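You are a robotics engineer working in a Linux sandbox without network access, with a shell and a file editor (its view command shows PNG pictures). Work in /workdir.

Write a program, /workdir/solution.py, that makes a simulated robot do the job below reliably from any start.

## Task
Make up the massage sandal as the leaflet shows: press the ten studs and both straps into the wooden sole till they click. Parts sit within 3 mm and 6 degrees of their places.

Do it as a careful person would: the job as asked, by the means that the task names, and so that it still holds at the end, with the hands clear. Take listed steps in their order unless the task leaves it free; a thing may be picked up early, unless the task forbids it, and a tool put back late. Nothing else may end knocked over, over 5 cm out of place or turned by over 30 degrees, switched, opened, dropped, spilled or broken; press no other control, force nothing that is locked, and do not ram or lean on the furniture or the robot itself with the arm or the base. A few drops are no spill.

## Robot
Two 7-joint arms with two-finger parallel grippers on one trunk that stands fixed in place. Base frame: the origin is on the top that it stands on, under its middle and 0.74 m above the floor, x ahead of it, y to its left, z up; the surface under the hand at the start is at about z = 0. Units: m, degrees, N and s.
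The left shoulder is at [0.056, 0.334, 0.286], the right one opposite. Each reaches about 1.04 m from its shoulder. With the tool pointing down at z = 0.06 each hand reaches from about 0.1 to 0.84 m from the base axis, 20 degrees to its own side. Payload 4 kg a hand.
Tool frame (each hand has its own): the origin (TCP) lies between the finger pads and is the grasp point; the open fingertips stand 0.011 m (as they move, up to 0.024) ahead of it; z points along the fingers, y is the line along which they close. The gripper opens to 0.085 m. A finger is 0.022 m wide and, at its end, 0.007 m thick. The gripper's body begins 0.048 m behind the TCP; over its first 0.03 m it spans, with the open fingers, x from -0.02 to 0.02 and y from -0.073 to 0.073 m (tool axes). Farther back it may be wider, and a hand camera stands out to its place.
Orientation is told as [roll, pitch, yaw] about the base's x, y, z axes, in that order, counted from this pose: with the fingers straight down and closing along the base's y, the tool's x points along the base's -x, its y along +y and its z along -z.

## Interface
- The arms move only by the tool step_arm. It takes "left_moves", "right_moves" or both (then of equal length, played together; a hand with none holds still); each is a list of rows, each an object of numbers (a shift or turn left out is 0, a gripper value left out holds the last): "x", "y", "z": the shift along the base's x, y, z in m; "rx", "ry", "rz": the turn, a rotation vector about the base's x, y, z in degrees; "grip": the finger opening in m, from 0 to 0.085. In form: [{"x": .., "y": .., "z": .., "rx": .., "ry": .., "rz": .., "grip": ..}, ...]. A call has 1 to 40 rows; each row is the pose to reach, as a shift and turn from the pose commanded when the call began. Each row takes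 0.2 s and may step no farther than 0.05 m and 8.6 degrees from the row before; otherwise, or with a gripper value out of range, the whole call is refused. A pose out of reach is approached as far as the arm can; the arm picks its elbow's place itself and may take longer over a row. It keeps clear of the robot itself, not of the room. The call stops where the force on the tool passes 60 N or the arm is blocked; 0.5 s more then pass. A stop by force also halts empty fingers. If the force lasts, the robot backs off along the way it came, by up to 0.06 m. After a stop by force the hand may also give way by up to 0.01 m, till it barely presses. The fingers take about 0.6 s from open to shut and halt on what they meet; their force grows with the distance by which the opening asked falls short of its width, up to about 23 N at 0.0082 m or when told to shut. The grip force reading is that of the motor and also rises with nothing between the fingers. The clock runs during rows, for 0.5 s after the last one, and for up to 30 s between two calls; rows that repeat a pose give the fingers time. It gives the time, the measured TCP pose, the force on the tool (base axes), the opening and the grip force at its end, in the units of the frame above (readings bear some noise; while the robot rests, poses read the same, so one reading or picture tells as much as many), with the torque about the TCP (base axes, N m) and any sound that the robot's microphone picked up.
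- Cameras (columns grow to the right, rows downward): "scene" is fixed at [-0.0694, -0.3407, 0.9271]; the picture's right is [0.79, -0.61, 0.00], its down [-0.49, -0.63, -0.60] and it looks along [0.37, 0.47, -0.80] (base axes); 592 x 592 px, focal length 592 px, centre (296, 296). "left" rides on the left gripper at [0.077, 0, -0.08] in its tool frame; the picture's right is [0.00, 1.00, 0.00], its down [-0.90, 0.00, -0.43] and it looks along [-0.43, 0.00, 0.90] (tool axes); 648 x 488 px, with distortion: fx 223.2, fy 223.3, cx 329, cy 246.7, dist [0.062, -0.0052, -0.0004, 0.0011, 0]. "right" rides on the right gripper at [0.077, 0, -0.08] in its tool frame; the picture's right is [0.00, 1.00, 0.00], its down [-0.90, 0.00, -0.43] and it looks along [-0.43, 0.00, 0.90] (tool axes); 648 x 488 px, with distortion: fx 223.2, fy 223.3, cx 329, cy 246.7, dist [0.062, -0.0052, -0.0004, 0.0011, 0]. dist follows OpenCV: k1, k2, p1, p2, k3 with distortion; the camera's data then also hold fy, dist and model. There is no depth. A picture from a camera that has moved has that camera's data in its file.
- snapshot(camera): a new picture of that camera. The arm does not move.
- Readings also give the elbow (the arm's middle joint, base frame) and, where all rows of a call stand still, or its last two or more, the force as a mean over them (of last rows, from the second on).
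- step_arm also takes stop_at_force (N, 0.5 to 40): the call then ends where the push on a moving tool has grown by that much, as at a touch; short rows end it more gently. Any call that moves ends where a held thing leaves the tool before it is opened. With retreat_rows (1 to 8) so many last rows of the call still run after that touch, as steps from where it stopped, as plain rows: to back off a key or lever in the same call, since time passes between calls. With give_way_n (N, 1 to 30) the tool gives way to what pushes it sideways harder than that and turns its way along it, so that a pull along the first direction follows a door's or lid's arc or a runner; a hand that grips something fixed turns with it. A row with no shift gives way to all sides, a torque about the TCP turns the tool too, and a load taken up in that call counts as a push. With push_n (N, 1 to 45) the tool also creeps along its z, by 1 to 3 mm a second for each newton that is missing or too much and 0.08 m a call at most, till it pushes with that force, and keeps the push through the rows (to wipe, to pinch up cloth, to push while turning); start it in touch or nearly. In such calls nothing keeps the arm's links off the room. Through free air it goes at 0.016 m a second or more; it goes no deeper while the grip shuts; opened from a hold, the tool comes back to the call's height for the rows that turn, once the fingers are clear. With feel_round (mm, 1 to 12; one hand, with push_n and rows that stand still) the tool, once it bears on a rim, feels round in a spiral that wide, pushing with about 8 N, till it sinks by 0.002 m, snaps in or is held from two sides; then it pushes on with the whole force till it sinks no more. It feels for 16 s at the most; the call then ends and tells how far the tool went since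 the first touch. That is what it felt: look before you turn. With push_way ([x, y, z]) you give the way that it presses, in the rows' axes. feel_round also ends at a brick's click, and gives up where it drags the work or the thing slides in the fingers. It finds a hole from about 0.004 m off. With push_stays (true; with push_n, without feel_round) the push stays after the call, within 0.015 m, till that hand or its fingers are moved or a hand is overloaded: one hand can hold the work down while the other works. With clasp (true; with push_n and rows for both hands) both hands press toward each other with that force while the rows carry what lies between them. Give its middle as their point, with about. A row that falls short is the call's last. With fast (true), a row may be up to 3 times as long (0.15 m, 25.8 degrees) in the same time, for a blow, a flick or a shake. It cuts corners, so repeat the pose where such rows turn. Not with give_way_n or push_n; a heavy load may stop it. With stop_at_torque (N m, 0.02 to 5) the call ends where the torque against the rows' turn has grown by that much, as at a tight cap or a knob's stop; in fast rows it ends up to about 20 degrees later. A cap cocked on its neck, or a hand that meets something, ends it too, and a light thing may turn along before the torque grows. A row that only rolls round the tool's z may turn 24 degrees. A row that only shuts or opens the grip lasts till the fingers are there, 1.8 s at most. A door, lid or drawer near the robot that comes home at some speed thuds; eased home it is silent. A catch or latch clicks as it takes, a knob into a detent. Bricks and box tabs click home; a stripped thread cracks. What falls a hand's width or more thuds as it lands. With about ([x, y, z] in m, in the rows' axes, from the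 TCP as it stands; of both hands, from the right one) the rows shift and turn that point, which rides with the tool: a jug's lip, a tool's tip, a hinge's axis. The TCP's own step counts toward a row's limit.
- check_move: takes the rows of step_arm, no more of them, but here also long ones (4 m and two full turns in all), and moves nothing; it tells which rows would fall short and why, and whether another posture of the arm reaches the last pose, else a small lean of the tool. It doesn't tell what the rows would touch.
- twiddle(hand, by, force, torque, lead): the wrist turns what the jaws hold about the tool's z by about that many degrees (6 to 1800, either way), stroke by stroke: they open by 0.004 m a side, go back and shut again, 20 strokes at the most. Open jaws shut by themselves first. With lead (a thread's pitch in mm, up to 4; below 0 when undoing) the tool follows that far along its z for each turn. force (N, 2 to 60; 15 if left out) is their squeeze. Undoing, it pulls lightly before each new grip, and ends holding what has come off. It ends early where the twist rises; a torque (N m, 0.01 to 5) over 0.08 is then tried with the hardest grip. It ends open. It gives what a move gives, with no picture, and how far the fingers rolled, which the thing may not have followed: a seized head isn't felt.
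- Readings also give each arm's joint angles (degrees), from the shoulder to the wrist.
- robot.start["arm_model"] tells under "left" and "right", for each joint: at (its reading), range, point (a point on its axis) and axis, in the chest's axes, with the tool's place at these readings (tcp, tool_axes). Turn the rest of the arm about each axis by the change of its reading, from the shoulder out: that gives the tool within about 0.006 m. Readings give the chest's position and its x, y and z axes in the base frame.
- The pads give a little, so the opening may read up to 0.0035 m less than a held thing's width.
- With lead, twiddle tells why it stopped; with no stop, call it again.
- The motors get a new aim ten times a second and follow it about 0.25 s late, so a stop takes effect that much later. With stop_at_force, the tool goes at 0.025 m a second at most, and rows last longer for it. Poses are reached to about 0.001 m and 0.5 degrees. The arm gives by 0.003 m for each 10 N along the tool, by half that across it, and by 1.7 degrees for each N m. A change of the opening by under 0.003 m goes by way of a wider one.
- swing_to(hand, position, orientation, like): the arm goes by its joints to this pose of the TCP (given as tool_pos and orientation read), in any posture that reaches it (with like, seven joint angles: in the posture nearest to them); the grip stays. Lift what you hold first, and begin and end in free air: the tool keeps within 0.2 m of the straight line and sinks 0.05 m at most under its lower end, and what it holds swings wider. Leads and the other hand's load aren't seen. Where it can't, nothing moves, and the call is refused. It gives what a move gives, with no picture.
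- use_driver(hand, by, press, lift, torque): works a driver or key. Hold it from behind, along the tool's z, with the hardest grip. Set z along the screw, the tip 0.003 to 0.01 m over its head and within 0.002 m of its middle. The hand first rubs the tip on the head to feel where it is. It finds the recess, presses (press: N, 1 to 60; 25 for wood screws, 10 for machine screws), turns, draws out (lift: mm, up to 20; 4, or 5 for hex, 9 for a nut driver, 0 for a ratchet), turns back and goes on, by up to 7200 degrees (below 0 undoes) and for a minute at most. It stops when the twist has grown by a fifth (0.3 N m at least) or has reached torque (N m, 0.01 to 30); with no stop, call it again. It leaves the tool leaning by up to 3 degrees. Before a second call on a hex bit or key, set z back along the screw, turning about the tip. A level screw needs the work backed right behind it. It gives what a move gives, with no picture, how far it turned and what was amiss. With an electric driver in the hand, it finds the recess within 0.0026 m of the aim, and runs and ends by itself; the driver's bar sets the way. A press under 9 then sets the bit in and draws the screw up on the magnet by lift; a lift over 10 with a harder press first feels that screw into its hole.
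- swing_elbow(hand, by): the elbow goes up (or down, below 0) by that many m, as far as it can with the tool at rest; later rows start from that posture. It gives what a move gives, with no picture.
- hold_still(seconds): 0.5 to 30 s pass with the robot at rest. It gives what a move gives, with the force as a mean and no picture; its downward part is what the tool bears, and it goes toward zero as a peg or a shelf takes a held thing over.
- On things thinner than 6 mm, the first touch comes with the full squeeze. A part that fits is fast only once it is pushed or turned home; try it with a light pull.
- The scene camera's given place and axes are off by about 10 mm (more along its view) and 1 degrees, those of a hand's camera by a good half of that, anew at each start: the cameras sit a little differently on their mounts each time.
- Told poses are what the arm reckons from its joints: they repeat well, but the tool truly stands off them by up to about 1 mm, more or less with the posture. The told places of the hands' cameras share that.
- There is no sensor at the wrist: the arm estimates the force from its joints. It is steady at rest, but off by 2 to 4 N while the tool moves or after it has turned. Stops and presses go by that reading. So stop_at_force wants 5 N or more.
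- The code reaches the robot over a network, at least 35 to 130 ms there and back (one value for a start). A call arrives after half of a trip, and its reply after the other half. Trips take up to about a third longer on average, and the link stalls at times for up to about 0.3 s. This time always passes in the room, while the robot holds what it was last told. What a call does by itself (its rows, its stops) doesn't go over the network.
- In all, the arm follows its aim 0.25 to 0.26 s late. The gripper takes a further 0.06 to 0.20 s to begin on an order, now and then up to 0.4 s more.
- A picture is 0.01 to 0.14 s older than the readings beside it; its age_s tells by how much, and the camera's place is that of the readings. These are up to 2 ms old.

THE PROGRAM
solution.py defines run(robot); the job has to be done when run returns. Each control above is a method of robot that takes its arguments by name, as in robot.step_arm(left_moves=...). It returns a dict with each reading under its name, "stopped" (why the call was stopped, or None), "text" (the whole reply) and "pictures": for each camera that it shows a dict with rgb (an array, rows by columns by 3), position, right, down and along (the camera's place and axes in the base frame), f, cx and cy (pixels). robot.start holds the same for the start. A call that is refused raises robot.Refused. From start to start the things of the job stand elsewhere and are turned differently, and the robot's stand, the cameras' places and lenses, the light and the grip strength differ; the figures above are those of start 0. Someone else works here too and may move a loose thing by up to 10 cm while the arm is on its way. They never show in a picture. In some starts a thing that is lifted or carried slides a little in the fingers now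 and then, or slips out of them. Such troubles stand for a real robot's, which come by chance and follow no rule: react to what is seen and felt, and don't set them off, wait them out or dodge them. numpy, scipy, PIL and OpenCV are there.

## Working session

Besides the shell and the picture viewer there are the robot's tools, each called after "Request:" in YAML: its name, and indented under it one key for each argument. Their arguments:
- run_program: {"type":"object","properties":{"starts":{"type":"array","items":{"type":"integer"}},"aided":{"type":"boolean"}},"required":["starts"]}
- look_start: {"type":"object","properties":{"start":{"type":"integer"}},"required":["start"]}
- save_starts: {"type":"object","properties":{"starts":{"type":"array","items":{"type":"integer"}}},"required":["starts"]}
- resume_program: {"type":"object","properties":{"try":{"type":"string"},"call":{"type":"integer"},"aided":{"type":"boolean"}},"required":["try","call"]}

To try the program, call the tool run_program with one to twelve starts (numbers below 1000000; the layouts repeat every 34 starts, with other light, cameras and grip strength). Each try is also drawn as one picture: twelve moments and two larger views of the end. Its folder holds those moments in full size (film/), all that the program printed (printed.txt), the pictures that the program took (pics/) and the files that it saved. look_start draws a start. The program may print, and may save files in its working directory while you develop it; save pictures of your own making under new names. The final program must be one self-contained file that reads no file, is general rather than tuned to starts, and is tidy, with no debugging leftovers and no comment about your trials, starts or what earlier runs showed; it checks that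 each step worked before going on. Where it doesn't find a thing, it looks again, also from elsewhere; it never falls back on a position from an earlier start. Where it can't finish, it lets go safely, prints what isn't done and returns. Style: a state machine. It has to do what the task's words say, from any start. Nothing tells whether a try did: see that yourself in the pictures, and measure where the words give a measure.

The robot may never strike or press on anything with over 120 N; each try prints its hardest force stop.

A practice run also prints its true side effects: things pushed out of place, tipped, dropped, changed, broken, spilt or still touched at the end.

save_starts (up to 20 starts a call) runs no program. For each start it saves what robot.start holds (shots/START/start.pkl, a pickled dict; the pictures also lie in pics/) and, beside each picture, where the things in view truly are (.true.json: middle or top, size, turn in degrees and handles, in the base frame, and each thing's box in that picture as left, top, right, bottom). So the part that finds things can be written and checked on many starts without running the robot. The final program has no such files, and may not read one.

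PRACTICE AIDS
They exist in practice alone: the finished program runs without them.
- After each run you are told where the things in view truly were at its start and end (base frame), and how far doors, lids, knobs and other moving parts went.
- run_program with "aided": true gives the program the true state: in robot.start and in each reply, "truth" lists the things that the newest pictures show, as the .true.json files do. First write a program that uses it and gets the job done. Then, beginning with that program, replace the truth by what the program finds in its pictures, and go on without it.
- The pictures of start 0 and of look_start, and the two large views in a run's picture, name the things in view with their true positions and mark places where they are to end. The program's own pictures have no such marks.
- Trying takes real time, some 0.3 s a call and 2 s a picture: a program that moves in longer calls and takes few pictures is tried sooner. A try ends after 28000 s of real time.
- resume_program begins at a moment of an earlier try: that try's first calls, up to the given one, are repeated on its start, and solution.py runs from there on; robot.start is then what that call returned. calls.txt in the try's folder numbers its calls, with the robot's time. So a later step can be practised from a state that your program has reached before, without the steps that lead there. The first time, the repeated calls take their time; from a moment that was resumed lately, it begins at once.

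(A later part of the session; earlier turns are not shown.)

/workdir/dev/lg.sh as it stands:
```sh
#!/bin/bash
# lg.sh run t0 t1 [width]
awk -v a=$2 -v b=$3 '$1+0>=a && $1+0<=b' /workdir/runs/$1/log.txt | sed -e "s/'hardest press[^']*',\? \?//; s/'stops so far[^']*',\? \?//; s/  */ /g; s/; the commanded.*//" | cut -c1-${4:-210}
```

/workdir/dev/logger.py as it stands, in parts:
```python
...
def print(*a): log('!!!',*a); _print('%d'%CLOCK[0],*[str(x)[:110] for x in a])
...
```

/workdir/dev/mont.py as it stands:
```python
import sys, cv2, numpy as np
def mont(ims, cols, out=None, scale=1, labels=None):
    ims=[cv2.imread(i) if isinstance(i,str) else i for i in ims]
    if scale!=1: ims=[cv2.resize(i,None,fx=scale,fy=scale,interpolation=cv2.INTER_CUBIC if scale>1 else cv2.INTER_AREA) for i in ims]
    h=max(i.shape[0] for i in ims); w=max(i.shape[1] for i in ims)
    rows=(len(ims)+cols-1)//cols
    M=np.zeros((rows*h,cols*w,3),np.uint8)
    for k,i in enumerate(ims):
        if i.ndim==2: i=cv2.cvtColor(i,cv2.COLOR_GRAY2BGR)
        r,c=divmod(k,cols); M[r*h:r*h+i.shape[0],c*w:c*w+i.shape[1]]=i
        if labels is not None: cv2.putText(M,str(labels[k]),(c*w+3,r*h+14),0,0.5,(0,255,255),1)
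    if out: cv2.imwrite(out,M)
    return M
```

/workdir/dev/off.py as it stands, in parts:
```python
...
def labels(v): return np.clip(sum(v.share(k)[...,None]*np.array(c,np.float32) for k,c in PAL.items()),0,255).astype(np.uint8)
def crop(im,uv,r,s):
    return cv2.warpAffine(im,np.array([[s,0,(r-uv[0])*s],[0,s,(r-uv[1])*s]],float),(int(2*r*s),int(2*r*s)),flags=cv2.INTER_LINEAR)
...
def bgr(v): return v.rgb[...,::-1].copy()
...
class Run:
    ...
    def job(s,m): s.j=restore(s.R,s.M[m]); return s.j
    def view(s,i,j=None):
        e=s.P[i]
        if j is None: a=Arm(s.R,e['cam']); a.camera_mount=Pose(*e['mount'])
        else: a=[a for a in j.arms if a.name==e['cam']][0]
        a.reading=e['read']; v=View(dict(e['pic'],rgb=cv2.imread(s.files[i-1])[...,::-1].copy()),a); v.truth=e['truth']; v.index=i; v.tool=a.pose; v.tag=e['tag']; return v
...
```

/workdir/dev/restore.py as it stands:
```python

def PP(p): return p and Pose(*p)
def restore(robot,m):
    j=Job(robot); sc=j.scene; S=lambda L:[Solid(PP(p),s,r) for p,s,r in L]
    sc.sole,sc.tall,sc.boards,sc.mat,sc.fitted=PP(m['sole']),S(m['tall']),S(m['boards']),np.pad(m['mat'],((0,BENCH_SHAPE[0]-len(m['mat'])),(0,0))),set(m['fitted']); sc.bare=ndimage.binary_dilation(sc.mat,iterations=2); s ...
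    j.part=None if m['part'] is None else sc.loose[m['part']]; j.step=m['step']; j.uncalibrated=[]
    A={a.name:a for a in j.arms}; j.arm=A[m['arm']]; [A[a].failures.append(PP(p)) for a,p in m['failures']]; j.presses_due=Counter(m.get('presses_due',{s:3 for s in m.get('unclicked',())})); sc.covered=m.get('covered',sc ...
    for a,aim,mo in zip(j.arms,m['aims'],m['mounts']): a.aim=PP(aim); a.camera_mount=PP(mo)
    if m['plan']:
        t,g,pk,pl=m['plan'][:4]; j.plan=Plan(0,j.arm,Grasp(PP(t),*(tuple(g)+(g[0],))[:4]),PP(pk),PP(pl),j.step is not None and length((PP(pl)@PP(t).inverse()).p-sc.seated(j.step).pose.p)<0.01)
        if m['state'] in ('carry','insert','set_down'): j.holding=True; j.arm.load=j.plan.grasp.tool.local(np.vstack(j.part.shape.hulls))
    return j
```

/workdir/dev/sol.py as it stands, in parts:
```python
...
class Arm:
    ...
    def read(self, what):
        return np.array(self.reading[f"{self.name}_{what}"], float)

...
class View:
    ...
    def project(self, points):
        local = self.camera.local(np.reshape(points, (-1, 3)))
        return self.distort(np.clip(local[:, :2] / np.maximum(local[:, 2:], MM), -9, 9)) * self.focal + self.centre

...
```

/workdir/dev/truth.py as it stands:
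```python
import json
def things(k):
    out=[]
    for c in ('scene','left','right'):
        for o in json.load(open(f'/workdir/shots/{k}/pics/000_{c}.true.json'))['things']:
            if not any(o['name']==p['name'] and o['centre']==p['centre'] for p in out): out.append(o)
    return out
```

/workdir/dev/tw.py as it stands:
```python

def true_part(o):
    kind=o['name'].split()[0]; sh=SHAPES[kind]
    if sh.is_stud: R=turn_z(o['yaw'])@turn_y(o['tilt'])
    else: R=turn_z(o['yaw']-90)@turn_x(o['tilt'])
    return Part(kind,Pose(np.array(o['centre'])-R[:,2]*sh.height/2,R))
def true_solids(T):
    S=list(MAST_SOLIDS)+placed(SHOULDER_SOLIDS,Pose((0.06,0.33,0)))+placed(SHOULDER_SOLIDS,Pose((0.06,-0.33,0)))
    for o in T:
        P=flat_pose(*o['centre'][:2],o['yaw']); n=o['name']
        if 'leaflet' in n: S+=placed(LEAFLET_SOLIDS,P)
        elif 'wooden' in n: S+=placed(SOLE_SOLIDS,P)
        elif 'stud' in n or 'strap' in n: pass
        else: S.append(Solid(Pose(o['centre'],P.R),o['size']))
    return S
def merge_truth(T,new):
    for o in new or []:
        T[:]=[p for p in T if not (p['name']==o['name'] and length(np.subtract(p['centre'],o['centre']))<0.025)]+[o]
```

Request:
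run_program:
  starts: [102,103,104,105,106,107,108,109,110,111,112,113]

```text
start 102: the program ran to its end; ended at 778 s after 335 calls; force stops 0; side effects: none; picture: runs/026_start102/film.png
truly, at the start (base frame, m): wooden sole middle [0.371, 0.142, 0.014], turned -105.0 degrees; red massage stud middle [0.127, 0.084, 0.012], turned -23.0 degrees; blue massage stud middle [0.21, 0.061, 0.012], turned 50.0 degrees; blue massage stud middle [0.211, -0.151, 0.012], turned 89.0 degrees; yellow massage stud middle [0.213, 0.099, 0.014], turned 4.0 degrees; yellow massage stud middle [0.197, -0.113, 0.014], turned 87.0 degrees; red massage stud middle [0.442, 0.551, 0.012], turned 124.0 degrees; red massage stud middle [0.207, 0.267, 0.012], turned 117.0 degrees; blue massage stud middle [0.313, -0.245, 0.02], turned -169.0 degrees; yellow massage stud middle [0.438, -0.042, 0.014], turned 0.0 degrees; blue massage stud middle [0.224, 0.332, 0.012], turned -5.0 degrees; brown instep strap middle [0.196, 0.408, 0.035], turned 155.0 degrees; black toe strap middle [0.441, -0.202, 0.013], turned 178.0 degrees; sandal leaflet middle [0.595, 0.105, 0.133], turned -91.0 degrees; sandal parts board middle [0.323, -0.145, 0.009], turned -90.0 degrees; sandal parts board middle [0.323, 0.405, 0.009], turned -90.0 degrees
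truly, at the end (base frame, m): wooden sole middle [0.37, 0.141, 0.014], turned -104.0 degrees; red massage stud middle [0.34, 0.109, 0.03], turned 23.0 degrees; blue massage stud middle [0.371, 0.215, 0.03], turned 136.0 degrees; blue massage stud middle [0.354, 0.073, 0.03], turned -5.0 degrees; yellow massage stud middle [0.365, 0.142, 0.032], turned 1.0 degrees; red massage stud middle [0.38, 0.099, 0.03], turned -15.0 degrees; red massage stud middle [0.395, 0.244, 0.03], turned -81.0 degrees; blue massage stud middle [0.332, 0.045, 0.03], turned -132.0 degrees; yellow massage stud middle [0.363, 0.032, 0.032], turned -42.0 degrees; blue massage stud middle [0.404, 0.206, 0.03], turned -74.0 degrees; brown instep strap middle [0.365, 0.142, 0.053], turned 76.0 degrees; black toe strap middle [0.354, 0.073, 0.046], turned 76.0 degrees; cream tray middle [0.183, 0.885, 0.018], turned -90.0 degrees
777 The sandal is made up.
rss 241 MB cpu 59

start 103: the program ran to its end; ended at 616 s after 287 calls; force stops 0; side effects: none; picture: runs/026_start103/film.png
truly, at the start (base frame, m): wooden sole middle [0.314, 0.165, 0.014], turned -91.0 degrees; red massage stud middle [0.132, 0.229, 0.012], turned -142.0 degrees; blue massage stud middle [0.195, 0.086, 0.012], turned 21.0 degrees; blue massage stud middle [0.419, -0.061, 0.019], turned -73.0 degrees; yellow massage stud middle [0.2, 0.405, 0.014], turned 116.0 degrees; yellow massage stud middle [0.464, -0.1, 0.014], turned 23.0 degrees; red massage stud middle [0.458, 0.266, 0.012], turned -90.0 degrees; red massage stud middle [0.146, 0.468, 0.012], turned 27.0 degrees; blue massage stud middle [0.396, 0.201, 0.012], turned 93.0 degrees; yellow massage stud middle [0.436, 0.21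, 0.014], turned 58.0 degrees; blue massage stud middle [0.421, 0.285, 0.012], turned 18.0 degrees; brown instep strap middle [0.299, 0.627, 0.035], turned 167.0 degrees; black toe strap middle [0.323, -0.153, 0.036], turned -90.0 degrees; sandal leaflet middle [0.608, 0.25, 0.133], turned -87.0 degrees; sandal parts board middle [0.323, 0.455, 0.009], turned -90.0 degrees; sandal parts board middle [0.323, -0.095, 0.009], turned -90.0 degrees
truly, at the end (base frame, m): wooden sole middle [0.313, 0.166, 0.014], turned -90.0 degrees; red massage stud middle [0.312, 0.272, 0.03], turned -101.0 degrees; blue massage stud middle [0.329, 0.238, 0.03], turned 174.0 degrees; blue massage stud middle [0.295, 0.238, 0.03], turned 41.0 degrees; yellow massage stud middle [0.333, 0.059, 0.032], turned 126.0 degrees; red massage stud middle [0.333, 0.128, 0.03], turned -14.0 degrees; red massage stud middle [0.291, 0.128, 0.03], turned -25.0 degrees; blue massage stud middle [0.314, 0.097, 0.03], turned -146.0 degrees; yellow massage stud middle [0.308, 0.166, 0.032], turned 108.0 degrees; blue massage stud middle [0.299, 0.064, 0.03], turned 55.0 degrees; brown instep strap middle [0.308, 0.166, 0.053], turned 89.0 degrees; black toe strap middle [0.314, 0.097, 0.046], turned -90.0 degrees; cream tray middle [0.183, 0.935, 0.018], turned -90.0 degrees; sandal parts board middle [0.323, 0.455, 0.009], turned -90.0 degrees
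615 The sandal is made up.
rss 212 MB cpu 61

start 104: the program ran to its end; ended at 847 s after 395 calls; force stops 0; side effects: none; picture: runs/026_start104/film.png
truly, at the start (base frame, m): wooden sole middle [0.318, 0.188, 0.014], turned -91.0 degrees; red massage stud middle [0.48, -0.188, 0.012], turned -178.0 degrees; blue massage stud middle [0.212, 0.299, 0.012], turned -53.0 degrees; blue massage stud middle [0.432, 0.101, 0.012], turned -109.0 degrees; yellow massage stud middle [0.207, 0.354, 0.014], turned -155.0 degrees; yellow massage stud middle [0.334, -0.202, 0.014], turned -45.0 degrees; red massage stud middle [0.226, 0.135, 0.012], turned -152.0 degrees; red massage stud middle [0.476, 0.417, 0.012], turned 102.0 degrees; blue massage stud middle [0.292, -0.203, 0.012], turned 83.0 degrees; yellow massage stud middle [0.21, 0.054, 0.014], turned 158.0 degrees; blue massage stud middle [0.272, 0.624, 0.012], turned -88.0 degrees; brown instep strap middle [0.141, 0.456, 0.035], turned 105.0 degrees; black toe strap middle [0.198, -0.179, 0.028], turned 167.0 degrees; sandal parts board middle [0.34, -0.079, 0.009], turned -85.0 degrees; sandal parts board middle [0.323, 0.455, 0.009], turned -90.0 degrees; sandal leaflet middle [0.604, 0.143, 0.133], turned -85.0 degrees
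truly, at the end (base frame, m): wooden sole middle [0.316, 0.19, 0.014], turned -91.0 degrees; red massage stud middle [0.336, 0.151, 0.03], turned 153.0 degrees; blue massage stud middle [0.3, 0.262, 0.03], turned 77.0 degrees; yellow massage stud middle [0.312, 0.23, 0.032], turned 127.0 degrees; yellow massage stud middle [0.334, 0.082, 0.032], turned -117.0 degrees; red massage stud middle [0.317, 0.296, 0.03], turned -159.0 degrees; red massage stud middle [0.294, 0.152, 0.03], turned 68.0 degrees; blue massage stud middle [0.334, 0.261, 0.03], turned 78.0 degrees; yellow massage stud middle [0.311, 0.19, 0.032], turned -128.0 degrees; blue massage stud middle [0.3, 0.088, 0.03], turned -115.0 degrees; brown instep strap middle [0.311, 0.19, 0.053], turned 89.0 degrees; black toe strap middle [0.316, 0.121, 0.046], turned -92.0 degrees; sandal parts board middle [0.323, 0.455, 0.009], turned -90.0 degrees
619 CARRY: the left arm did not get through: stopped in row 13 (left hand): the held thing left the tool; the comm
846 The sandal is made up.
rss 242 MB cpu 87

start 105: the program ran to its end; ended at 2274 s after 915 calls; force stops 0; side effects: none; picture: runs/026_start105/film.png
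truly, at the start (base frame, m): wooden sole middle [0.268, 0.13, 0.014], turned -90.0 degrees; red massage stud middle [0.379, 0.091, 0.012], turned 122.0 degrees; blue massage stud middle [0.384, 0.151, 0.012], turned 6.0 degrees; blue massage stud middle [0.346, -0.276, 0.012], turned -26.0 degrees; yellow massage stud middle [0.226, 0.524, 0.014], turned 52.0 degrees; yellow massage stud middle [0.308, -0.245, 0.007], turned 176.0 degrees; red massage stud middle [0.406, 0.424, 0.012], turned 153.0 degrees; red massage stud middle [0.131, 0.092, 0.012], turned -127.0 degrees; blue massage stud middle [0.177, 0.052, 0.012], turned -99.0 degrees; yellow massage stud middle [0.185, -0.268, 0.014], turned 110.0 degrees; blue massage stud middle [0.362, 0.261, 0.012], turned 158.0 degrees; brown instep strap middle [0.127, 0.197, 0.035], turned -86.0 degrees; black toe strap middle [0.275, -0.186, 0.036], turned -94.0 degrees; sandal leaflet middle [0.521, 0.138, 0.133], turned -94.0 degrees; upturned shoe middle [0.428, -0.38, 0.08], turned -90.0 degrees; sandal parts board middle [0.279, -0.128, 0.009], turned -94.0 degrees
truly, at the end (base frame, m): wooden sole middle [0.267, 0.13, 0.014], turned -90.0 degrees; red massage stud middle [0.245, 0.092, 0.03], turned -102.0 degrees; blue massage stud middle [0.268, 0.061, 0.03], turned -111.0 degrees; blue massage stud middle [0.249, 0.202, 0.03], turned -106.0 degrees; yellow massage stud middle [0.262, 0.17, 0.032], turned -145.0 degrees; yellow massage stud middle [0.287, 0.023, 0.032], turned -129.0 degrees; red massage stud middle [0.287, 0.092, 0.03], turned 1.0 degrees; red massage stud middle [0.265, 0.236, 0.03], turned -114.0 degrees; blue massage stud middle [0.283, 0.202, 0.03], turned 57.0 degrees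; yellow massage stud middle [0.262, 0.13, 0.032], turned 15.0 degrees; blue massage stud middle [0.253, 0.028, 0.03], turned -135.0 degrees; brown instep strap middle [0.127, 0.197, 0.035], turned -86.0 degrees; black toe strap middle [0.285, -0.177, 0.031], turned 130.0 degrees; cream tray middle [0.133, 0.885, 0.018], turned -90.0 degrees
701 CARRY: the right arm did not get through: stopped in row 12 (right hand): the held thing left the tool; the co
758 CHOOSE: no loose black part is in sight
834 CHOOSE: no loose black part is in sight
909 CHOOSE: no loose black part is in sight
983 CHOOSE: no loose black part is in sight
1094 INSPECT: the black part is not where it was seen
1189 INSPECT: the black part is not where it was seen
1250 CHOOSE: no loose black part is in sight
1350 INSPECT: the black part is not where it was seen
1408 CHOOSE: no loose black part is in sight
1477 CHOOSE: no loose black part is in sight
1583 INSPECT: the black part is not where it was seen
1683 INSPECT: the black part is not where it was seen
1746 CHOOSE: no loose black part is in sight
1818 CHOOSE: no loose black part is in sight
1931 INSPECT: the black part is not where it was seen
1994 CHOOSE: no loose black part is in sight
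2063 CHOOSE: no loose black part is in sight
2168 INSPECT: the black part is not where it was seen
2266 INSPECT: the black part is not where it was seen
2274 Not done: these parts are not pressed in: black, brown.
rss 252 MB cpu 428

start 106: the program ran to its end; ended at 801 s after 358 calls; force stops 0; side effects: none; picture: runs/026_start106/film.png
truly, at the start (base frame, m): wooden sole middle [0.279, 0.149, 0.014], turned -94.0 degrees; red massage stud middle [0.439, -0.279, 0.012], turned 44.0 degrees; blue massage stud middle [0.179, 0.081, 0.012], turned 73.0 degrees; blue massage stud middle [0.174, -0.089, 0.012], turned 80.0 degrees; yellow massage stud middle [0.347, 0.541, 0.014], turned -94.0 degrees; yellow massage stud middle [0.143, -0.019, 0.014], turned -107.0 degrees; red massage stud middle [0.198, 0.522, 0.012], turned 54.0 degrees; red massage stud middle [0.161, 0.234, 0.012], turned 178.0 degrees; blue massage stud middle [0.111, -0.104, 0.012], turned 86.0 degrees; yellow massage stud middle [0.103, -0.007, 0.014], turned -159.0 degrees; blue massage stud middle [0.135, 0.052, 0.012], turned 122.0 degrees; black toe strap middle [0.135, -0.236, 0.028], turned -164.0 degrees; upturned shoe middle [0.428, -0.38, 0.08], turned -90.0 degrees; sandal parts board middle [0.273, -0.145, 0.009], turned -90.0 degrees; sandal parts board middle [0.273, 0.405, 0.009], turned -90.0 degrees
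truly, at the end (base frame, m): wooden sole middle [0.278, 0.148, 0.014], turned -94.0 degrees; red massage stud middle [0.254, 0.112, 0.03], turned -59.0 degrees; blue massage stud middle [0.3, 0.219, 0.03], turned -137.0 degrees; blue massage stud middle [0.257, 0.048, 0.03], turned 157.0 degrees; yellow massage stud middle [0.29, 0.04, 0.032], turned -101.0 degrees; yellow massage stud middle [0.276, 0.189, 0.032], turned -21.0 degrees; red massage stud middle [0.295, 0.109, 0.03], turned 159.0 degrees; red massage stud middle [0.285, 0.254, 0.03], turned -146.0 degrees; blue massage stud middle [0.266, 0.222, 0.03], turned 114.0 degrees; yellow massage stud middle [0.273, 0.149, 0.032], turned -70.0 degrees; brown instep strap middle [0.273, 0.149, 0.053], turned -95.0 degrees; black toe strap middle [0.274, 0.08, 0.046], turned -94.0 degrees; cream tray middle [0.133, 0.885, 0.018], turned -90.0 degrees
801 The sandal is made up.
rss 242 MB cpu 68

start 107: the program ran to its end; ended at 944 s after 447 calls; force stops 0; side effects: none; picture: runs/026_start107/film.png
truly, at the start (base frame, m): wooden sole middle [0.343, 0.174, 0.014], turned -115.0 degrees; red massage stud middle [0.24, -0.235, 0.012], turned 149.0 degrees; blue massage stud middle [0.203, 0.055, 0.012], turned -91.0 degrees; blue massage stud middle [0.209, -0.123, 0.012], turned -61.0 degrees; yellow massage stud middle [0.427, 0.469, 0.014], turned -69.0 degrees; yellow massage stud middle [0.137, 0.1, 0.014], turned 103.0 degrees; red massage stud middle [0.469, 0.562, 0.012], turned -67.0 degrees; red massage stud middle [0.456, 0.387, 0.012], turned -139.0 degrees; blue massage stud middle [0.204, -0.026, 0.012], turned 85.0 degrees; yellow massage stud middle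 [0.443, -0.211, 0.014], turned -8.0 degrees; blue massage stud middle [0.317, 0.602, 0.012], turned 120.0 degrees; brown instep strap middle [0.178, 0.398, 0.035], turned -36.0 degrees; black toe strap middle [0.461, -0.128, 0.031], turned 81.0 degrees; sandal leaflet middle [0.593, 0.182, 0.133], turned -91.0 degrees; sandal parts board middle [0.323, -0.095, 0.009], turned -90.0 degrees; upturned shoe middle [0.478, -0.33, 0.08], turned -90.0 degrees
truly, at the end (base frame, m): wooden sole middle [0.343, 0.174, 0.014], turned -115.0 degrees; red massage stud middle [0.307, 0.149, 0.03], turned 127.0 degrees; blue massage stud middle [0.388, 0.233, 0.03], turned -179.0 degrees; blue massage stud middle [0.287, 0.087, 0.03], turned 144.0 degrees; yellow massage stud middle [0.338, 0.176, 0.032], turned -20.0 degrees; red massage stud middle [0.345, 0.131, 0.03], turned 71.0 degrees; red massage stud middle [0.387, 0.271, 0.03], turned 113.0 degrees; blue massage stud middle [0.315, 0.111, 0.03], turned -49.0 degrees; yellow massage stud middle [0.316, 0.069, 0.032], turned 29.0 degrees; blue massage stud middle [0.357, 0.247, 0.03], turned 44.0 degrees; brown instep strap middle [0.338, 0.176, 0.053], turned -115.0 degrees; black toe strap middle [0.315, 0.111, 0.046], turned -115.0 degrees; cream tray middle [0.183, 0.935, 0.018], turned -90.0 degrees; sandal parts board middle [0.323, 0.455, 0.009], turned -90.0 degrees
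191 APPROACH: the red part is no longer where it was
299 CARRY: the left arm did not get through: stopped in row 15 (left hand): the held thing left the tool; the comm
944 The sandal is made up.
rss 245 MB cpu 107

start 108: the program ran to its end; ended at 659 s after 291 calls; force stops 0; side effects: none; picture: runs/026_start108/film.png
truly, at the start (base frame, m): wooden sole middle [0.335, 0.199, 0.014], turned -93.0 degrees; red massage stud middle [0.189, -0.079, 0.012], turned -102.0 degrees; blue massage stud middle [0.431, 0.319, 0.012], turned 77.0 degrees; blue massage stud middle [0.431, -0.021, 0.012], turned 149.0 degrees; yellow massage stud middle [0.181, 0.161, 0.014], turned -68.0 degrees; yellow massage stud middle [0.249, 0.23, 0.014], turned 115.0 degrees; red massage stud middle [0.206, 0.239, 0.012], turned 33.0 degrees; red massage stud middle [0.214, 0.61, 0.012], turned -93.0 degrees; blue massage stud middle [0.428, 0.067, 0.012], turned 115.0 degrees; yellow massage stud middle [0.25, 0.196, 0.014], turned -150.0 degrees; blue massage stud middle [0.429, 0.357, 0.012], turned -130.0 degrees; brown instep strap middle [0.384, 0.629, 0.035], turned -162.0 degrees; black toe strap middle [0.398, -0.195, 0.028], turned -78.0 degrees; sandal leaflet middle [0.593, 0.247, 0.133], turned -98.0 degrees; sandal parts board middle [0.323, -0.095, 0.009], turned -90.0 degrees; sandal parts board middle [0.323, 0.455, 0.009], turned -90.0 degrees
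truly, at the end (base frame, m): wooden sole middle [0.335, 0.2, 0.014], turned -92.0 degrees; red massage stud middle [0.312, 0.163, 0.03], turned -110.0 degrees; blue massage stud middle [0.32, 0.272, 0.03], turned 88.0 degrees; blue massage stud middle [0.317, 0.098, 0.03], turned -172.0 degrees; yellow massage stud middle [0.332, 0.24, 0.032], turned -169.0 degrees; yellow massage stud middle [0.351, 0.092, 0.032], turned 60.0 degrees; red massage stud middle [0.339, 0.306, 0.03], turned -144.0 degrees; red massage stud middle [0.354, 0.161, 0.03], turned -103.0 degrees; yellow massage stud middle [0.33, 0.2, 0.032], turned -110.0 degrees; blue massage stud middle [0.354, 0.271, 0.03], turned -132.0 degrees; brown instep strap middle [0.33, 0.2, 0.053], turned 87.0 degrees; black toe strap middle [0.333, 0.131, 0.046], turned -93.0 degrees; sandal parts board middle [0.323, 0.455, 0.009], turned -90.0 degrees
659 The sandal is made up.
rss 213 MB cpu 58

start 109: the program ran to its end; ended at 1134 s after 533 calls; force stops 0; side effects: none; picture: runs/026_start109/film.png
truly, at the start (base frame, m): wooden sole middle [0.363, 0.197, 0.014], turned -102.0 degrees; red massage stud middle [0.288, 0.017, 0.012], turned 2.0 degrees; blue massage stud middle [0.235, 0.32, 0.012], turned 120.0 degrees; blue massage stud middle [0.181, -0.087, 0.012], turned -26.0 degrees; yellow massage stud middle [0.166, 0.467, 0.014], turned -57.0 degrees; yellow massage stud middle [0.21, 0.042, 0.014], turned -103.0 degrees; red massage stud middle [0.221, 0.463, 0.012], turned -133.0 degrees; red massage stud middle [0.423, 0.548, 0.012], turned 8.0 degrees; blue massage stud middle [0.458, 0.01, 0.012], turned 107.0 degrees; yellow massage stud middle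 [0.285, -0.266, 0.014], turned 64.0 degrees; blue massage stud middle [0.251, 0.069, 0.012], turned 53.0 degrees; brown instep strap middle [0.169, 0.381, 0.035], turned 81.0 degrees; black toe strap middle [0.469, -0.167, 0.028], turned 29.0 degrees; upturned shoe middle [0.478, -0.33, 0.08], turned -90.0 degrees; sandal parts board middle [0.323, -0.095, 0.009], turned -90.0 degrees; sandal leaflet middle [0.601, 0.223, 0.133], turned -88.0 degrees
truly, at the end (base frame, m): wooden sole middle [0.362, 0.197, 0.014], turned -103.0 degrees; red massage stud middle [0.332, 0.165, 0.03], turned 53.0 degrees; blue massage stud middle [0.393, 0.264, 0.03], turned 49.0 degrees; yellow massage stud middle [0.366, 0.238, 0.032], turned 169.0 degrees; yellow massage stud middle [0.357, 0.198, 0.032], turned 99.0 degrees; red massage stud middle [0.384, 0.301, 0.03], turned 131.0 degrees; red massage stud middle [0.373, 0.156, 0.03], turned -2.0 degrees; blue massage stud middle [0.326, 0.101, 0.03], turned 162.0 degrees; yellow massage stud middle [0.358, 0.089, 0.032], turned -121.0 degrees; blue massage stud middle [0.36, 0.272, 0.03], turned 110.0 degrees; brown instep strap middle [0.357, 0.198, 0.053], turned 77.0 degrees; black toe strap middle [0.348, 0.13, 0.046], turned 77.0 degrees; sandal parts board middle [0.323, 0.455, 0.009], turned -90.0 degrees
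376 CARRY: the right arm did not get through: stopped in row 9 (right hand): the held thing left the tool; the com
560 SET_DOWN: the left arm did not get through: stopped in row 19 (left hand): the held thing left the tool; the c
1133 The sandal is made up.
rss 244 MB cpu 148

start 110: the program ran to its end; ended at 953 s after 409 calls; force stops 0; side effects: none; picture: runs/026_start110/film.png
truly, at the start (base frame, m): wooden sole middle [0.318, 0.18, 0.014], turned -90.0 degrees; red massage stud middle [0.199, 0.222, 0.012], turned 168.0 degrees; blue massage stud middle [0.399, 0.295, 0.012], turned 41.0 degrees; blue massage stud middle [0.13, -0.041, 0.012], turned -9.0 degrees; yellow massage stud middle [0.44, 0.396, 0.014], turned 17.0 degrees; yellow massage stud middle [0.171, -0.225, 0.014], turned -17.0 degrees; red massage stud middle [0.421, 0.2, 0.012], turned -73.0 degrees; blue massage stud middle [0.236, 0.173, 0.012], turned 85.0 degrees; yellow massage stud middle [0.193, 0.01, 0.014], turned -55.0 degrees; blue massage stud middle [0.461, 0.521, 0.012], turned 171.0 degrees; brown instep strap middle [0.173, 0.338, 0.035], turned -54.0 degrees; black toe strap middle [0.16, -0.117, 0.028], turned -153.0 degrees; sandal parts board middle [0.324, -0.088, 0.009], turned -96.0 degrees; sandal leaflet middle [0.597, 0.196, 0.133], turned -92.0 degrees; sandal parts board middle [0.323, 0.455, 0.009], turned -90.0 degrees; upturned shoe middle [0.478, -0.33, 0.08], turned -90.0 degrees
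truly, at the end (base frame, m): wooden sole middle [0.317, 0.181, 0.014], turned -90.0 degrees; red massage stud middle [0.296, 0.143, 0.03], turned -38.0 degrees; blue massage stud middle [0.299, 0.253, 0.03], turned -137.0 degrees; yellow massage stud middle [0.338, 0.075, 0.032], turned -119.0 degrees; yellow massage stud middle [0.312, 0.181, 0.032], turned -108.0 degrees; red massage stud middle [0.316, 0.287, 0.03], turned -20.0 degrees; red massage stud middle [0.338, 0.144, 0.03], turned -38.0 degrees; blue massage stud middle [0.333, 0.254, 0.03], turned -127.0 degrees; yellow massage stud middle [0.312, 0.221, 0.032], turned -103.0 degrees; blue massage stud middle [0.304, 0.079, 0.03], turned 92.0 degrees; brown instep strap middle [0.312, 0.181, 0.053], turned -89.0 degrees; black toe strap middle [0.319, 0.112, 0.046], turned -89.0 degrees; sandal parts board middle [0.323, 0.455, 0.009], turned -90.0 degrees
556 CARRY: the left arm did not get through: stopped in row 11 (left hand): the held thing left the tool; the comm
952 The sandal is made up.
rss 248 MB cpu 93

start 111: the program ran to its end; ended at 665 s after 296 calls; force stops 0; side effects: none; picture: runs/026_start111/film.png
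truly, at the start (base frame, m): wooden sole middle [0.318, 0.18, 0.014], turned -90.0 degrees; red massage stud middle [0.224, 0.085, 0.012], turned 83.0 degrees; blue massage stud middle [0.214, 0.511, 0.012], turned 124.0 degrees; blue massage stud middle [0.172, 0.247, 0.012], turned -80.0 degrees; yellow massage stud middle [0.409, 0.261, 0.014], turned -50.0 degrees; yellow massage stud middle [0.224, 0.21, 0.014], turned 48.0 degrees; red massage stud middle [0.424, 0.407, 0.02], turned 50.0 degrees; red massage stud middle [0.38, 0.6, 0.012], turned 118.0 degrees; blue massage stud middle [0.421, 0.178, 0.012], turned 119.0 degrees; yellow massage stud middle [0.188, -0.194, 0.014], turned 45.0 degrees; blue massage stud middle [0.453, 0.245, 0.012], turned -82.0 degrees; brown instep strap middle [0.146, 0.381, 0.035], turned 178.0 degrees; black toe strap middle [0.167, -0.109, 0.028], turned 131.0 degrees; sandal parts board middle [0.334, 0.458, 0.009], turned -94.0 degrees; sandal parts board middle [0.344, -0.077, 0.009], turned -85.0 degrees; sandal leaflet middle [0.603, 0.219, 0.133], turned -96.0 degrees
truly, at the end (base frame, m): wooden sole middle [0.318, 0.181, 0.014], turned -90.0 degrees; red massage stud middle [0.317, 0.287, 0.03], turned 126.0 degrees; blue massage stud middle [0.3, 0.253, 0.03], turned 102.0 degrees; blue massage stud middle [0.334, 0.253, 0.03], turned -139.0 degrees; yellow massage stud middle [0.337, 0.074, 0.032], turned -54.0 degrees; red massage stud middle [0.295, 0.143, 0.03], turned 37.0 degrees; red massage stud middle [0.337, 0.143, 0.03], turned 111.0 degrees; yellow massage stud middle [0.313, 0.181, 0.032], turned -2.0 degrees; blue massage stud middle [0.303, 0.079, 0.03], turned -79.0 degrees; brown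 instep strap middle [0.313, 0.181, 0.053], turned 90.0 degrees; black toe strap middle [0.318, 0.112, 0.046], turned -90.0 degrees; sandal parts board middle [0.333, 0.458, 0.009], turned -94.0 degrees
665 The sandal is made up.
rss 213 MB cpu 57

start 112: the program ran to its end; ended at 740 s after 329 calls; force stops 0; side effects: none; picture: runs/026_start112/film.png
truly, at the start (base frame, m): wooden sole middle [0.253, 0.097, 0.014], turned -5.0 degrees; red massage stud middle [0.113, -0.128, 0.012], turned -129.0 degrees; blue massage stud middle [0.068, 0.439, 0.012], turned 145.0 degrees; blue massage stud middle [0.267, -0.006, 0.012], turned 41.0 degrees; yellow massage stud middle [0.075, 0.154, 0.014], turned -170.0 degrees; yellow massage stud middle [0.392, 0.006, 0.014], turned 124.0 degrees; red massage stud middle [0.186, 0.541, 0.012], turned 111.0 degrees; red massage stud middle [0.401, 0.279, 0.012], turned -82.0 degrees; blue massage stud middle [0.388, 0.221, 0.012], turned 125.0 degrees; yellow massage stud middle [0.411, -0.27, 0.014], turned -95.0 degrees; blue massage stud middle [0.357, 0.538, 0.012], turned 65.0 degrees; brown instep strap middle [0.216, 0.25, 0.035], turned -140.0 degrees; black toe strap middle [0.176, -0.248, 0.028], turned -159.0 degrees; sandal leaflet middle [0.539, 0.045, 0.133], turned -94.0 degrees; sandal parts board middle [0.273, 0.405, 0.009], turned -90.0 degrees; sandal parts board middle [0.273, -0.133, 0.009], turned -91.0 degrees
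truly, at the end (base frame, m): wooden sole middle [0.253, 0.096, 0.014], turned -5.0 degrees; red massage stud middle [0.293, 0.113, 0.03], turned 128.0 degrees; blue massage stud middle [0.322, 0.091, 0.03], turned -115.0 degrees; yellow massage stud middle [0.213, 0.095, 0.032], turned -176.0 degrees; yellow massage stud middle [0.361, 0.106, 0.032], turned -89.0 degrees; red massage stud middle [0.289, 0.071, 0.03], turned -160.0 degrees; yellow massage stud middle [0.253, 0.091, 0.032], turned 175.0 degrees; blue massage stud middle [0.353, 0.073, 0.03], turned -141.0 degrees; brown instep strap middle [0.253, 0.091, 0.053], turned -5.0 degrees; black toe strap middle [0.322, 0.091, 0.046], turned 175.0 degrees; cream tray middle [0.133, 0.885, 0.018], turned -90.0 degrees
740 The sandal is made up.
rss 245 MB cpu 62

start 113: the program ran to its end; ended at 813 s after 354 calls; force stops 0; side effects: none; picture: runs/026_start113/film.png
truly, at the start (base frame, m): wooden sole middle [0.268, 0.13, 0.014], turned -90.0 degrees; red massage stud middle [0.125, -0.118, 0.009], turned -89.0 degrees; blue massage stud middle [0.135, 0.089, 0.012], turned 43.0 degrees; blue massage stud middle [0.254, -0.327, 0.012], turned 100.0 degrees; yellow massage stud middle [0.17, 0.249, 0.014], turned -78.0 degrees; yellow massage stud middle [0.347, 0.051, 0.014], turned -77.0 degrees; red massage stud middle [0.096, 0.132, 0.012], turned -12.0 degrees; red massage stud middle [0.351, 0.097, 0.012], turned -143.0 degrees; blue massage stud middle [0.129, 0.03, 0.012], turned 155.0 degrees; yellow massage stud middle [0.392, 0.201, 0.014], turned 132.0 degrees; blue massage stud middle [0.373, 0.274, 0.012], turned 176.0 degrees; brown instep strap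 middle [0.405, 0.4, 0.035], turned -4.0 degrees; black toe strap middle [0.178, -0.048, 0.028], turned -83.0 degrees; sandal leaflet middle [0.519, 0.047, 0.133], turned -89.0 degrees; sandal parts board middle [0.282, -0.159, 0.009], turned -86.0 degrees; upturned shoe middle [0.428, -0.38, 0.08], turned -90.0 degrees
truly, at the end (base frame, m): wooden sole middle [0.268, 0.13, 0.014], turned -90.0 degrees; red massage stud middle [0.288, 0.093, 0.03], turned 50.0 degrees; blue massage stud middle [0.249, 0.202, 0.03], turned 75.0 degrees; blue massage stud middle [0.283, 0.203, 0.03], turned 177.0 degrees; yellow massage stud middle [0.262, 0.17, 0.032], turned -106.0 degrees; yellow massage stud middle [0.289, 0.024, 0.032], turned -65.0 degrees; red massage stud middle [0.266, 0.236, 0.03], turned 56.0 degrees; red massage stud middle [0.246, 0.092, 0.03], turned -168.0 degrees; yellow massage stud middle [0.263, 0.13, 0.032], turned 38.0 degrees; blue massage stud middle [0.255, 0.028, 0.03], turned -164.0 degrees; brown instep strap middle [0.263, 0.13, 0.053], turned -89.0 degrees; black toe strap middle [0.269, 0.061, 0.046], turned -89.0 degrees
356 APPROACH: the right arm did not get through: it fell short
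377 SURVEY: the right arm did not get through: it fell short
396 SURVEY: the right arm did not get through: it fell short
813 The sandal is made up.
rss 213 MB cpu 96
```

```bash
cd /workdir; dev/lg.sh 026_start105 690 1195 200 | grep -E "== |!!!|found|likeness|boards|pic .* inspect" | cut -c1-220; dev/lg.sh 026_start113 335 420 170 | grep -v pic
```

```text
 692.2 likeness 0.89 1 
 692.2 == pick m100 10
 698.2 == carry m101 10
 701.1 !!! CARRY: the right arm did not get through: stopped in row 12 (right hand): the held thing left the tool
 701.1 == recover m102 10
 702.9 == survey m103 10
 758.8 == take_stock m104 10
 758.8 found brown [125.3, 197.4, 35.2] tilt 0 az 0 yaw 4 floor 0.0
 758.8 boards [[272.0, 395.2, 9.0], [278.6, -127.6, 9.0]] tall [([496.5, 140.4, 133.0], [430.0, 313.0, 14.0]), ([516.5, 139.1, 2.0], [420.0, 194.0, 4.0]), ([557.4, 136.4, 65.0], [420.0, 112.0, 130.0])
 758.8 == choose m105 10
 758.8 !!! CHOOSE: no loose black part is in sight
 758.8 == recover m106 10
 781.5 == survey m107 10
 834.3 == take_stock m108 10
 834.3 found brown [125.0, 197.8, 35.2] tilt 0 az 0 yaw 5 floor -0.0
 834.3 boards [[271.4, 395.6, 9.0], [278.9, -127.5, 9.0]] tall [([496.3, 140.6, 133.0], [430.0, 313.0, 14.0]), ([516.3, 139.4, 2.0], [420.0, 194.0, 4.0]), ([557.2, 136.8, 65.0], [420.0, 112.0, 130.0])
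 834.3 == choose m109 10
 834.3 !!! CHOOSE: no loose black part is in sight
 834.3 == recover m110 10
 851.8 == survey m111 10
 909.8 == take_stock m112 10
 909.8 found brown [124.7, 197.6, 35.2] tilt 0 az 0 yaw 4 floor 0.0
 909.8 boards [[271.8, 395.2, 9.0], [279.1, -127.6, 9.0]] tall [([496.0, 141.1, 133.0], [430.0, 313.0, 14.0]), ([515.9, 139.9, 2.0], [420.0, 194.0, 4.0]), ([556.9, 137.5, 65.0], [420.0, 112.0, 130.0])
 909.8 == choose m113 10
 909.8 !!! CHOOSE: no loose black part is in sight
 909.8 == recover m114 10
 930.9 == survey m115 10
 983.2 == take_stock m116 10
 983.2 found brown [125.4, 197.4, 35.2] tilt 0 az 0 yaw 4 floor 0.0
 983.2 boards [[271.4, 395.4, 9.0], [278.5, -127.7, 9.0]] tall [([496.1, 141.0, 133.0], [430.0, 313.0, 14.0]), ([516.0, 139.6, 2.0], [420.0, 194.0, 4.0]), ([556.9, 137.0, 65.0], [420.0, 112.0, 130.0])
 983.2 == choose m117 10
 983.2 !!! CHOOSE: no loose black part is in sight
 983.2 == recover m118 10
1001.6 == survey m119 10
1060.8 == take_stock m120 10
1060.8 found black [285.9, -175.8, 34.2] tilt 90 az -39 yaw 51 floor 21.2
1060.8 found brown [124.8, 197.8, 35.2] tilt 0 az 0 yaw 4 floor 0.0
1060.8 boards [[271.8, 395.5, 9.0], [278.5, -127.5, 9.0]] tall [([495.4, 140.9, 133.0], [430.0, 313.0, 14.0]), ([515.4, 139.7, 2.0], [420.0, 194.0, 4.0]), ([556.3, 137.1, 65.0], [420.0, 112.0, 130.0])
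1060.8 == choose m121 10
1060.8 == inspect m122 10
1086.9 pic 143 right inspect 
1091.9 pic 144 right inspect 
1094.5 pic 145 right inspect 
1094.5 likeness 0.10 3 black [240.2, -171.0, 58.6] tilt 90 az -156 yaw -66 floor 45.6
1094.5 !!! INSPECT: the black part is not where it was seen
1094.5 == recover m123 10
1097.2 == survey m124 10
1156.9 == take_stock m125 10
1156.9 found black [286.3, -175.5, 35.1] tilt 90 az -38 yaw 52 floor 22.1
1156.9 found brown [124.8, 197.8, 35.2] tilt 0 az 0 yaw 4 floor 0.0
1156.9 boards [[271.8, 394.8, 9.0], [279.2, -127.7, 9.0]] tall [([496.4, 140.7, 133.0], [430.0, 313.0, 14.0]), ([516.4, 139.5, 2.0], [420.0, 194.0, 4.0]), ([557.3, 136.9, 65.0], [420.0, 112.0, 130.0])
1156.9 == choose m126 10
1156.9 == inspect m127 10
1181.4 pic 158 right inspect 
1186.3 pic 159 right inspect 
1189.0 pic 160 right inspect 
1189.0 likeness 0.10 3 black [240.5, -170.5, 60.6] tilt 90 az -158 yaw -68 floor 47.6
1189.0 !!! INSPECT: the black part is not where it was seen
1189.0 == recover m128 10
1191.7 == survey m129 10
 338.1 #145 elbow raised [61.6, 13.0, -7.0] None
 345.8 #146 l 32 [189.6, 729.4, 320.0] err [0.9, -0.3, 0.5] 0.3 F [3.1, 0.0, -0.1] gap 24.3 j3 38 
 345.8 route r [189.6, -729.4, 320.0] -> [134.4, 89.5, 86.2] [[184.0, 89.0, 236.0], [184.0, 89.0, 156.0]] cpu 0.5
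 351.9 #147 r 33 [134.4, 89.5, 86.2] err [236.9, -116.9, 167.7] 18.4 F [2.0, 3.1, 0.8] gap 28.9 j3 88 ['right hand out of reach, approached as far as the arm can: row 22 
 356.6 #148 r 21 [189.6, -729.4, 320.0] err [0.1, 0.2, -0.4] 0.3 F [3.2, 5.0, 0.2] gap 28.9 j3 77 
 356.6 !!! APPROACH: the right arm did not get through: it fell short
 356.6 == recover m40 4
 357.4 #149 r 1 [189.7, -729.2, 319.6] err [0.1, -0.1, -0.2] 0.1 F [3.7, 4.4, 0.4] gap 28.9 j3 77 
 358.1 #150 r 1 [189.7, -729.2, 319.6] err [0.2, -0.1, -0.3] 0.1 F [3.7, 4.6, 0.7] gap 28.9 j3 77 
 358.1 == survey m41 4
 361.0 #151 elbow raised [-51.1, -21.8, -4.9] None
 366.8 #152 r 23 [322.7, -422.7, 320.0] err [0.3, -0.1, -0.7] 0.4 F [1.9, 2.2, 0.6] gap 85.1 j3 134 
 371.2 #154 r 18 [442.7, -222.7, 320.0] err [-0.2, 0.2, -0.4] 0.3 F [2.4, 4.0, 0.0] gap 85.1 j3 108 
 373.1 #156 elbow raised [24.8, -64.6, -6.7] None
 375.7 #157 r 8 [422.7, -2.7, 320.0] err [14.0, -36.9, 1.6] 0.6 F [3.2, 3.5, 1.0] gap 85.1 j3 94 ['right hand out of reach, approached as far as the arm can: row 7 (row 7
 377.4 #158 r 6 [442.4, -222.6, 319.7] err [-0.4, -1.0, 0.9] 0.3 F [2.6, 4.8, 0.5] gap 85.1 j3 79 
 377.4 !!! SURVEY: the right arm did not get through: it fell short
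 377.4 == recover m42 4
 378.2 #159 r 1 [442.0, -223.6, 320.6] err [0.3, -0.5, 0.0] 0.1 F [2.5, 4.4, 0.3] gap 85.1 j3 79 
 379.0 #160 r 1 [442.0, -223.6, 320.6] err [0.3, -0.4, -0.1] 0.1 F [2.4, 4.0, 0.2] gap 85.1 j3 79 
 379.0 == survey m43 4
 381.3 #161 elbow raised [27.6, -71.6, -8.4] None
 386.3 #162 r 22 [281.1, -381.1, 320.0] err [0.3, 0.2, -0.5] 0.3 F [1.8, 3.2, -0.2] gap 85.1 j3 150 
 388.1 #164 elbow raised [18.0, 55.5, -2.3] None
 392.3 #165 r 18 [401.1, -181.1, 320.0] err [0.3, -0.0, 0.3] 0.3 F [2.4, 4.2, 1.3] gap 85.1 j3 122 
 395.1 #167 r 8 [381.1, 38.9, 320.0] err [22.1, -72.2, 3.9] 0.4 F [1.6, 4.3, -0.2] gap 85.1 j3 91 ['right hand out of reach, approached as far as the arm can: row 6 (row 
 396.7 #168 r 5 [401.1, -181.1, 320.0] err [0.1, -0.7, -0.4] 0.3 F [2.1, 4.6, 1.8] gap 85.1 j3 76 
 396.7 !!! SURVEY: the right arm did not get through: it fell short
 396.7 == recover m44 4
 397.4 #169 r 1 [401.2, -181.8, 319.6] err [0.1, 0.2, -0.1] 0.2 F [2.0, 4.5, 1.8] gap 85.1 j3 76 
 398.2 #170 r 1 [401.2, -181.8, 319.6] err [0.1, 0.2, -0.1] 0.2 F [2.1, 4.4, 1.9] gap 85.1 j3 76 
 398.2 == survey m45 4
 401.3 #171 elbow raised [11.8, -24.4, -0.2] None
 405.1 #172 r 16 [293.0, -393.0, 320.0] err [-0.6, -0.6, 0.3] 0.3 F [0.8, 3.2, 0.5] gap 85.1 j3 152 
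 409.6 #174 r 18 [413.0, -193.0, 320.0] err [-0.0, 0.3, 0.4] 0.3 F [1.5, 3.7, 0.8] gap 85.1 j3 124 
 413.1 #176 r 13 [193.0, -93.0, 320.0] err [-0.2, -0.3, 0.4] 0.3 F [2.4, 5.0, 0.2] gap 85.1 j3 122 
 414.9 #178 elbow raised [-69.7, 50.8, -8.1] None
 418.9 #179 r 14 [203.0, 77.0, 320.0] err [-0.0, 0.0, -0.4] 0.4 F [0.8, -0.5, 1.4] gap 85.1 j3 57 
```

```bash
cd /workdir; grep -h "out of reach" runs/026_start113/log.txt | cut -c100-400; grep -E "#[0-9]+ r " runs/026_start113/log.txt | head -40 | awk '{print $1,$2,$4,$5,$6,$7,$20,$21}' | tr '\n' ';'; cat > /tmp/a.py <<'EOF'
exec(open('/workdir/dev/off.py').read())
R=Run('026_start113'); print(R.R.start['arm_model']['right']['range'], R.R.start['right_joint angles'])
for e in R.P[1:60]:
    if e['cam']=='right' or e['call']<8: print(e['call'],e['tag'],np.round(e['read']['right_joint angles']).tolist(), np.round(e['read']['right_tool_pos'],2).tolist())
R=Run('026_start105'); j=R.job(122); ims=[]
for i in (143,144,145):
    v=R.view(i,j); uv=v.project(j.part.middle)[0]; ims.append(np.vstack([crop(bgr(v),uv,130,1.5),crop(labels(v),uv,130,1.5)]))
cv2.imwrite('v/a.png',np.hstack(ims))
EOF
python /tmp/a.py
```

```text
3 88  ['right hand out of reach, approached as far as the arm can: row 22 (row 22: joint 1 at its end (1 is at the sho']
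 ['right hand out of reach, approached as far as the arm can: row 7 (row 7: joint 1 at its end (1 is at the shoul']
  ['right hand out of reach, approached as far as the arm can: row 6 (row 6: joint 1 at its end (1 is at the shoul']
3.1 #2 5 [450.6, -91.4, 350.0] -29 ;46.3 #18 26 [300.0, -400.0, 320.0] -15 ;50.8 #20 18 [420.0, -200.0, 320.0] -39 ;53.3 #22 8 [400.0, 20.0, 320.0] -39 ;57.9 #25 13 [200.0, -100.0, 320.0] -46 ;61.7 #27 14 [210.0, 70.0, 320.0] -63 ;67.0 #30 11 [460.0, -200.0, 320.0] -12 ;73.0 #32 12 [265.2, 131.8, 200.0] -27 ;77.0 #34 15 [265.2, 131.8, 130.0] -2 ;81.0 #36 15 [265.2, 131.8, 130.0] 25 ;87.2 #38 26 [265.2, 131.8, 120.0] -24 ;95.2 #40 34 [186.9, -721.1, 350.1] 31 ;96.1 #41 2 [189.6, -729.4, 320.0] 31 ;224.3 #92 25 [260.4, -157.5, 79.3] -14 ;227.4 #94 10 [236.5, 15.4, 119.3] -31 ;236.4 #97 34 [262.9, -146.6, 80.1] 50 ;237.3 #98 2 [262.1, -151.3, 79.3] 52 ;245.6 #101 21 [154.1, -115.2, 79.3] -10 ;248.8 #103 4 [140.5, -116.4, 31.0] -12 stop_a=10;249.9 #104 1 [140.5, -116.4, 31.0] -12 ;251.5 #105 5 [140.5, -116.4, 81.0] -10 ;257.9 #106 28 [295.1, 88.8, 105.3] -51 ;260.4 #108 3 [295.8, 87.9, 70.3] -50 stop_a=10;261.4 #109 2 [295.8, 87.9, 70.3] -49 ;262.3 #110 2 [295.8, 87.9, 70.3] -50 ;264.7 #111 3 [295.8, 87.9, 70.3] -49 push_n=15;265.4 #112 1 [295.8, 88.1, 55.2] -49 ;266.9 #113 1 [295.8, 88.1, 55.2] -49 ;268.5 #114 5 [324.0, 72.1, 93.2] -50 ;277.2 #117 28 [287.7, -190.8, 82.5] 55 ;285.2 #120 26 [224.9, -498.5, 122.5] 93 ;291.8 #123 10 [189.6, -729.4, 320.0] 134 ;351.9 #147 33 [134.4, 89.5, 86.2] 88 ['right;356.6 #148 21 [189.6, -729.4, 320.0] 77 ;357.4 #149 1 [189.7, -729.2, 319.6] 77 ;358.1 #150 1 [189.7, -729.2, 319.6] 77 ;366.8 #152 23 [322.7, -422.7, 320.0] 134 ;371.2 #154 18 [442.7, -222.7, 320.0] 108 ;375.7 #157 8 [422.7, -2.7, 320.0] 94 ['right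;377.4 #158 6 [442.4, -222.6, 319.7] 79 ;[[-175.0, 175.0], [-126.0, 126.0], [-175.0, 175.0], [2.0, 145.0], [-175.0, 175.0], [-117.0, 117.0], [-175.0, 175.0]] [12.9, 25.0, -27.7, 85.3, 11.9, 72.7, 138.1]
6 survey [-71.0, 15.0, 1.0, 86.0, -0.0, 78.0, 83.0] [0.19, -0.73, 0.32]
19 survey [-34.0, -8.0, -15.0, 111.0, -2.0, 76.0, -100.0] [0.3, -0.4, 0.32]
21 survey [-11.0, 14.0, -39.0, 91.0, 9.0, 78.0, -29.0] [0.42, -0.2, 0.32]
23 survey [24.0, 30.0, -39.0, 71.0, 18.0, 85.0, -61.0] [0.4, 0.02, 0.32]
26 survey [6.0, -6.0, -46.0, 108.0, -4.0, 76.0, 29.0] [0.2, -0.1, 0.32]
28 survey [30.0, 28.0, -63.0, 83.0, 24.0, 84.0, 78.0] [0.21, 0.07, 0.32]
31 survey [9.0, 16.0, -12.0, 86.0, 4.0, 78.0, 134.0] [0.46, -0.2, 0.32]
33 calibrate [50.0, 34.0, -27.0, 83.0, 17.0, 66.0, 136.0] [0.26, 0.13, 0.2]
35 calibrate [65.0, 37.0, -2.0, 89.0, 1.0, 55.0, 49.0] [0.27, 0.13, 0.13]
37 calibrate [81.0, 38.0, 25.0, 90.0, -19.0, 57.0, -34.0] [0.27, 0.13, 0.13]
39 calibrate [39.0, 47.0, -24.0, 82.0, -6.0, 62.0, 112.0] [0.26, 0.13, 0.12]
93 inspect [30.0, 21.0, -14.0, 137.0, 13.0, 23.0, 35.0] [0.26, -0.16, 0.08]
95 inspect [41.0, 29.0, -31.0, 112.0, 22.0, 44.0, 65.0] [0.24, 0.02, 0.12]
99 inspect [81.0, 27.0, 52.0, 138.0, -43.0, 32.0, -114.0] [0.26, -0.15, 0.08]
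102 approach [44.0, 24.0, -10.0, 135.0, -14.0, 32.0, -35.0] [0.15, -0.11, 0.08]
107 carry [10.0, 59.0, -51.0, 90.0, 4.0, 55.0, 101.0] [0.3, 0.09, 0.11]
115 confirm [8.0, 62.0, -50.0, 86.0, 5.0, 58.0, 103.0] [0.32, 0.07, 0.09]
118 inspect [73.0, 27.0, 55.0, 138.0, -44.0, 33.0, -12.0] [0.29, -0.19, 0.08]
121 inspect [70.0, -35.0, 93.0, 141.0, 50.0, 49.0, -14.0] [0.23, -0.5, 0.12]
153 survey [104.0, 8.0, 134.0, 109.0, -5.0, 77.0, -70.0] [0.32, -0.42, 0.32]
155 survey [144.0, -24.0, 108.0, 92.0, 23.0, 82.0, -19.0] [0.44, -0.22, 0.32]
163 survey [120.0, 15.0, 150.0, 115.0, -8.0, 79.0, -103.0] [0.28, -0.38, 0.32]
166 survey [154.0, -13.0, 122.0, 96.0, 12.0, 77.0, -49.0] [0.4, -0.18, 0.32]
173 survey [123.0, 12.0, 152.0, 113.0, -6.0, 78.0, -95.0] [0.29, -0.39, 0.32]
175 survey [154.0, -14.0, 124.0, 94.0, 12.0, 78.0, -37.0] [0.41, -0.19, 0.32]
177 survey [158.0, 19.0, 122.0, 110.0, -16.0, 81.0, 42.0] [0.19, -0.09, 0.32]
180 survey [109.0, 23.0, 57.0, 85.0, -19.0, 83.0, 114.0] [0.2, 0.08, 0.32]
183 survey [47.0, 16.0, 38.0, 88.0, -10.0, 79.0, 141.0] [0.45, -0.19, 0.32]
```

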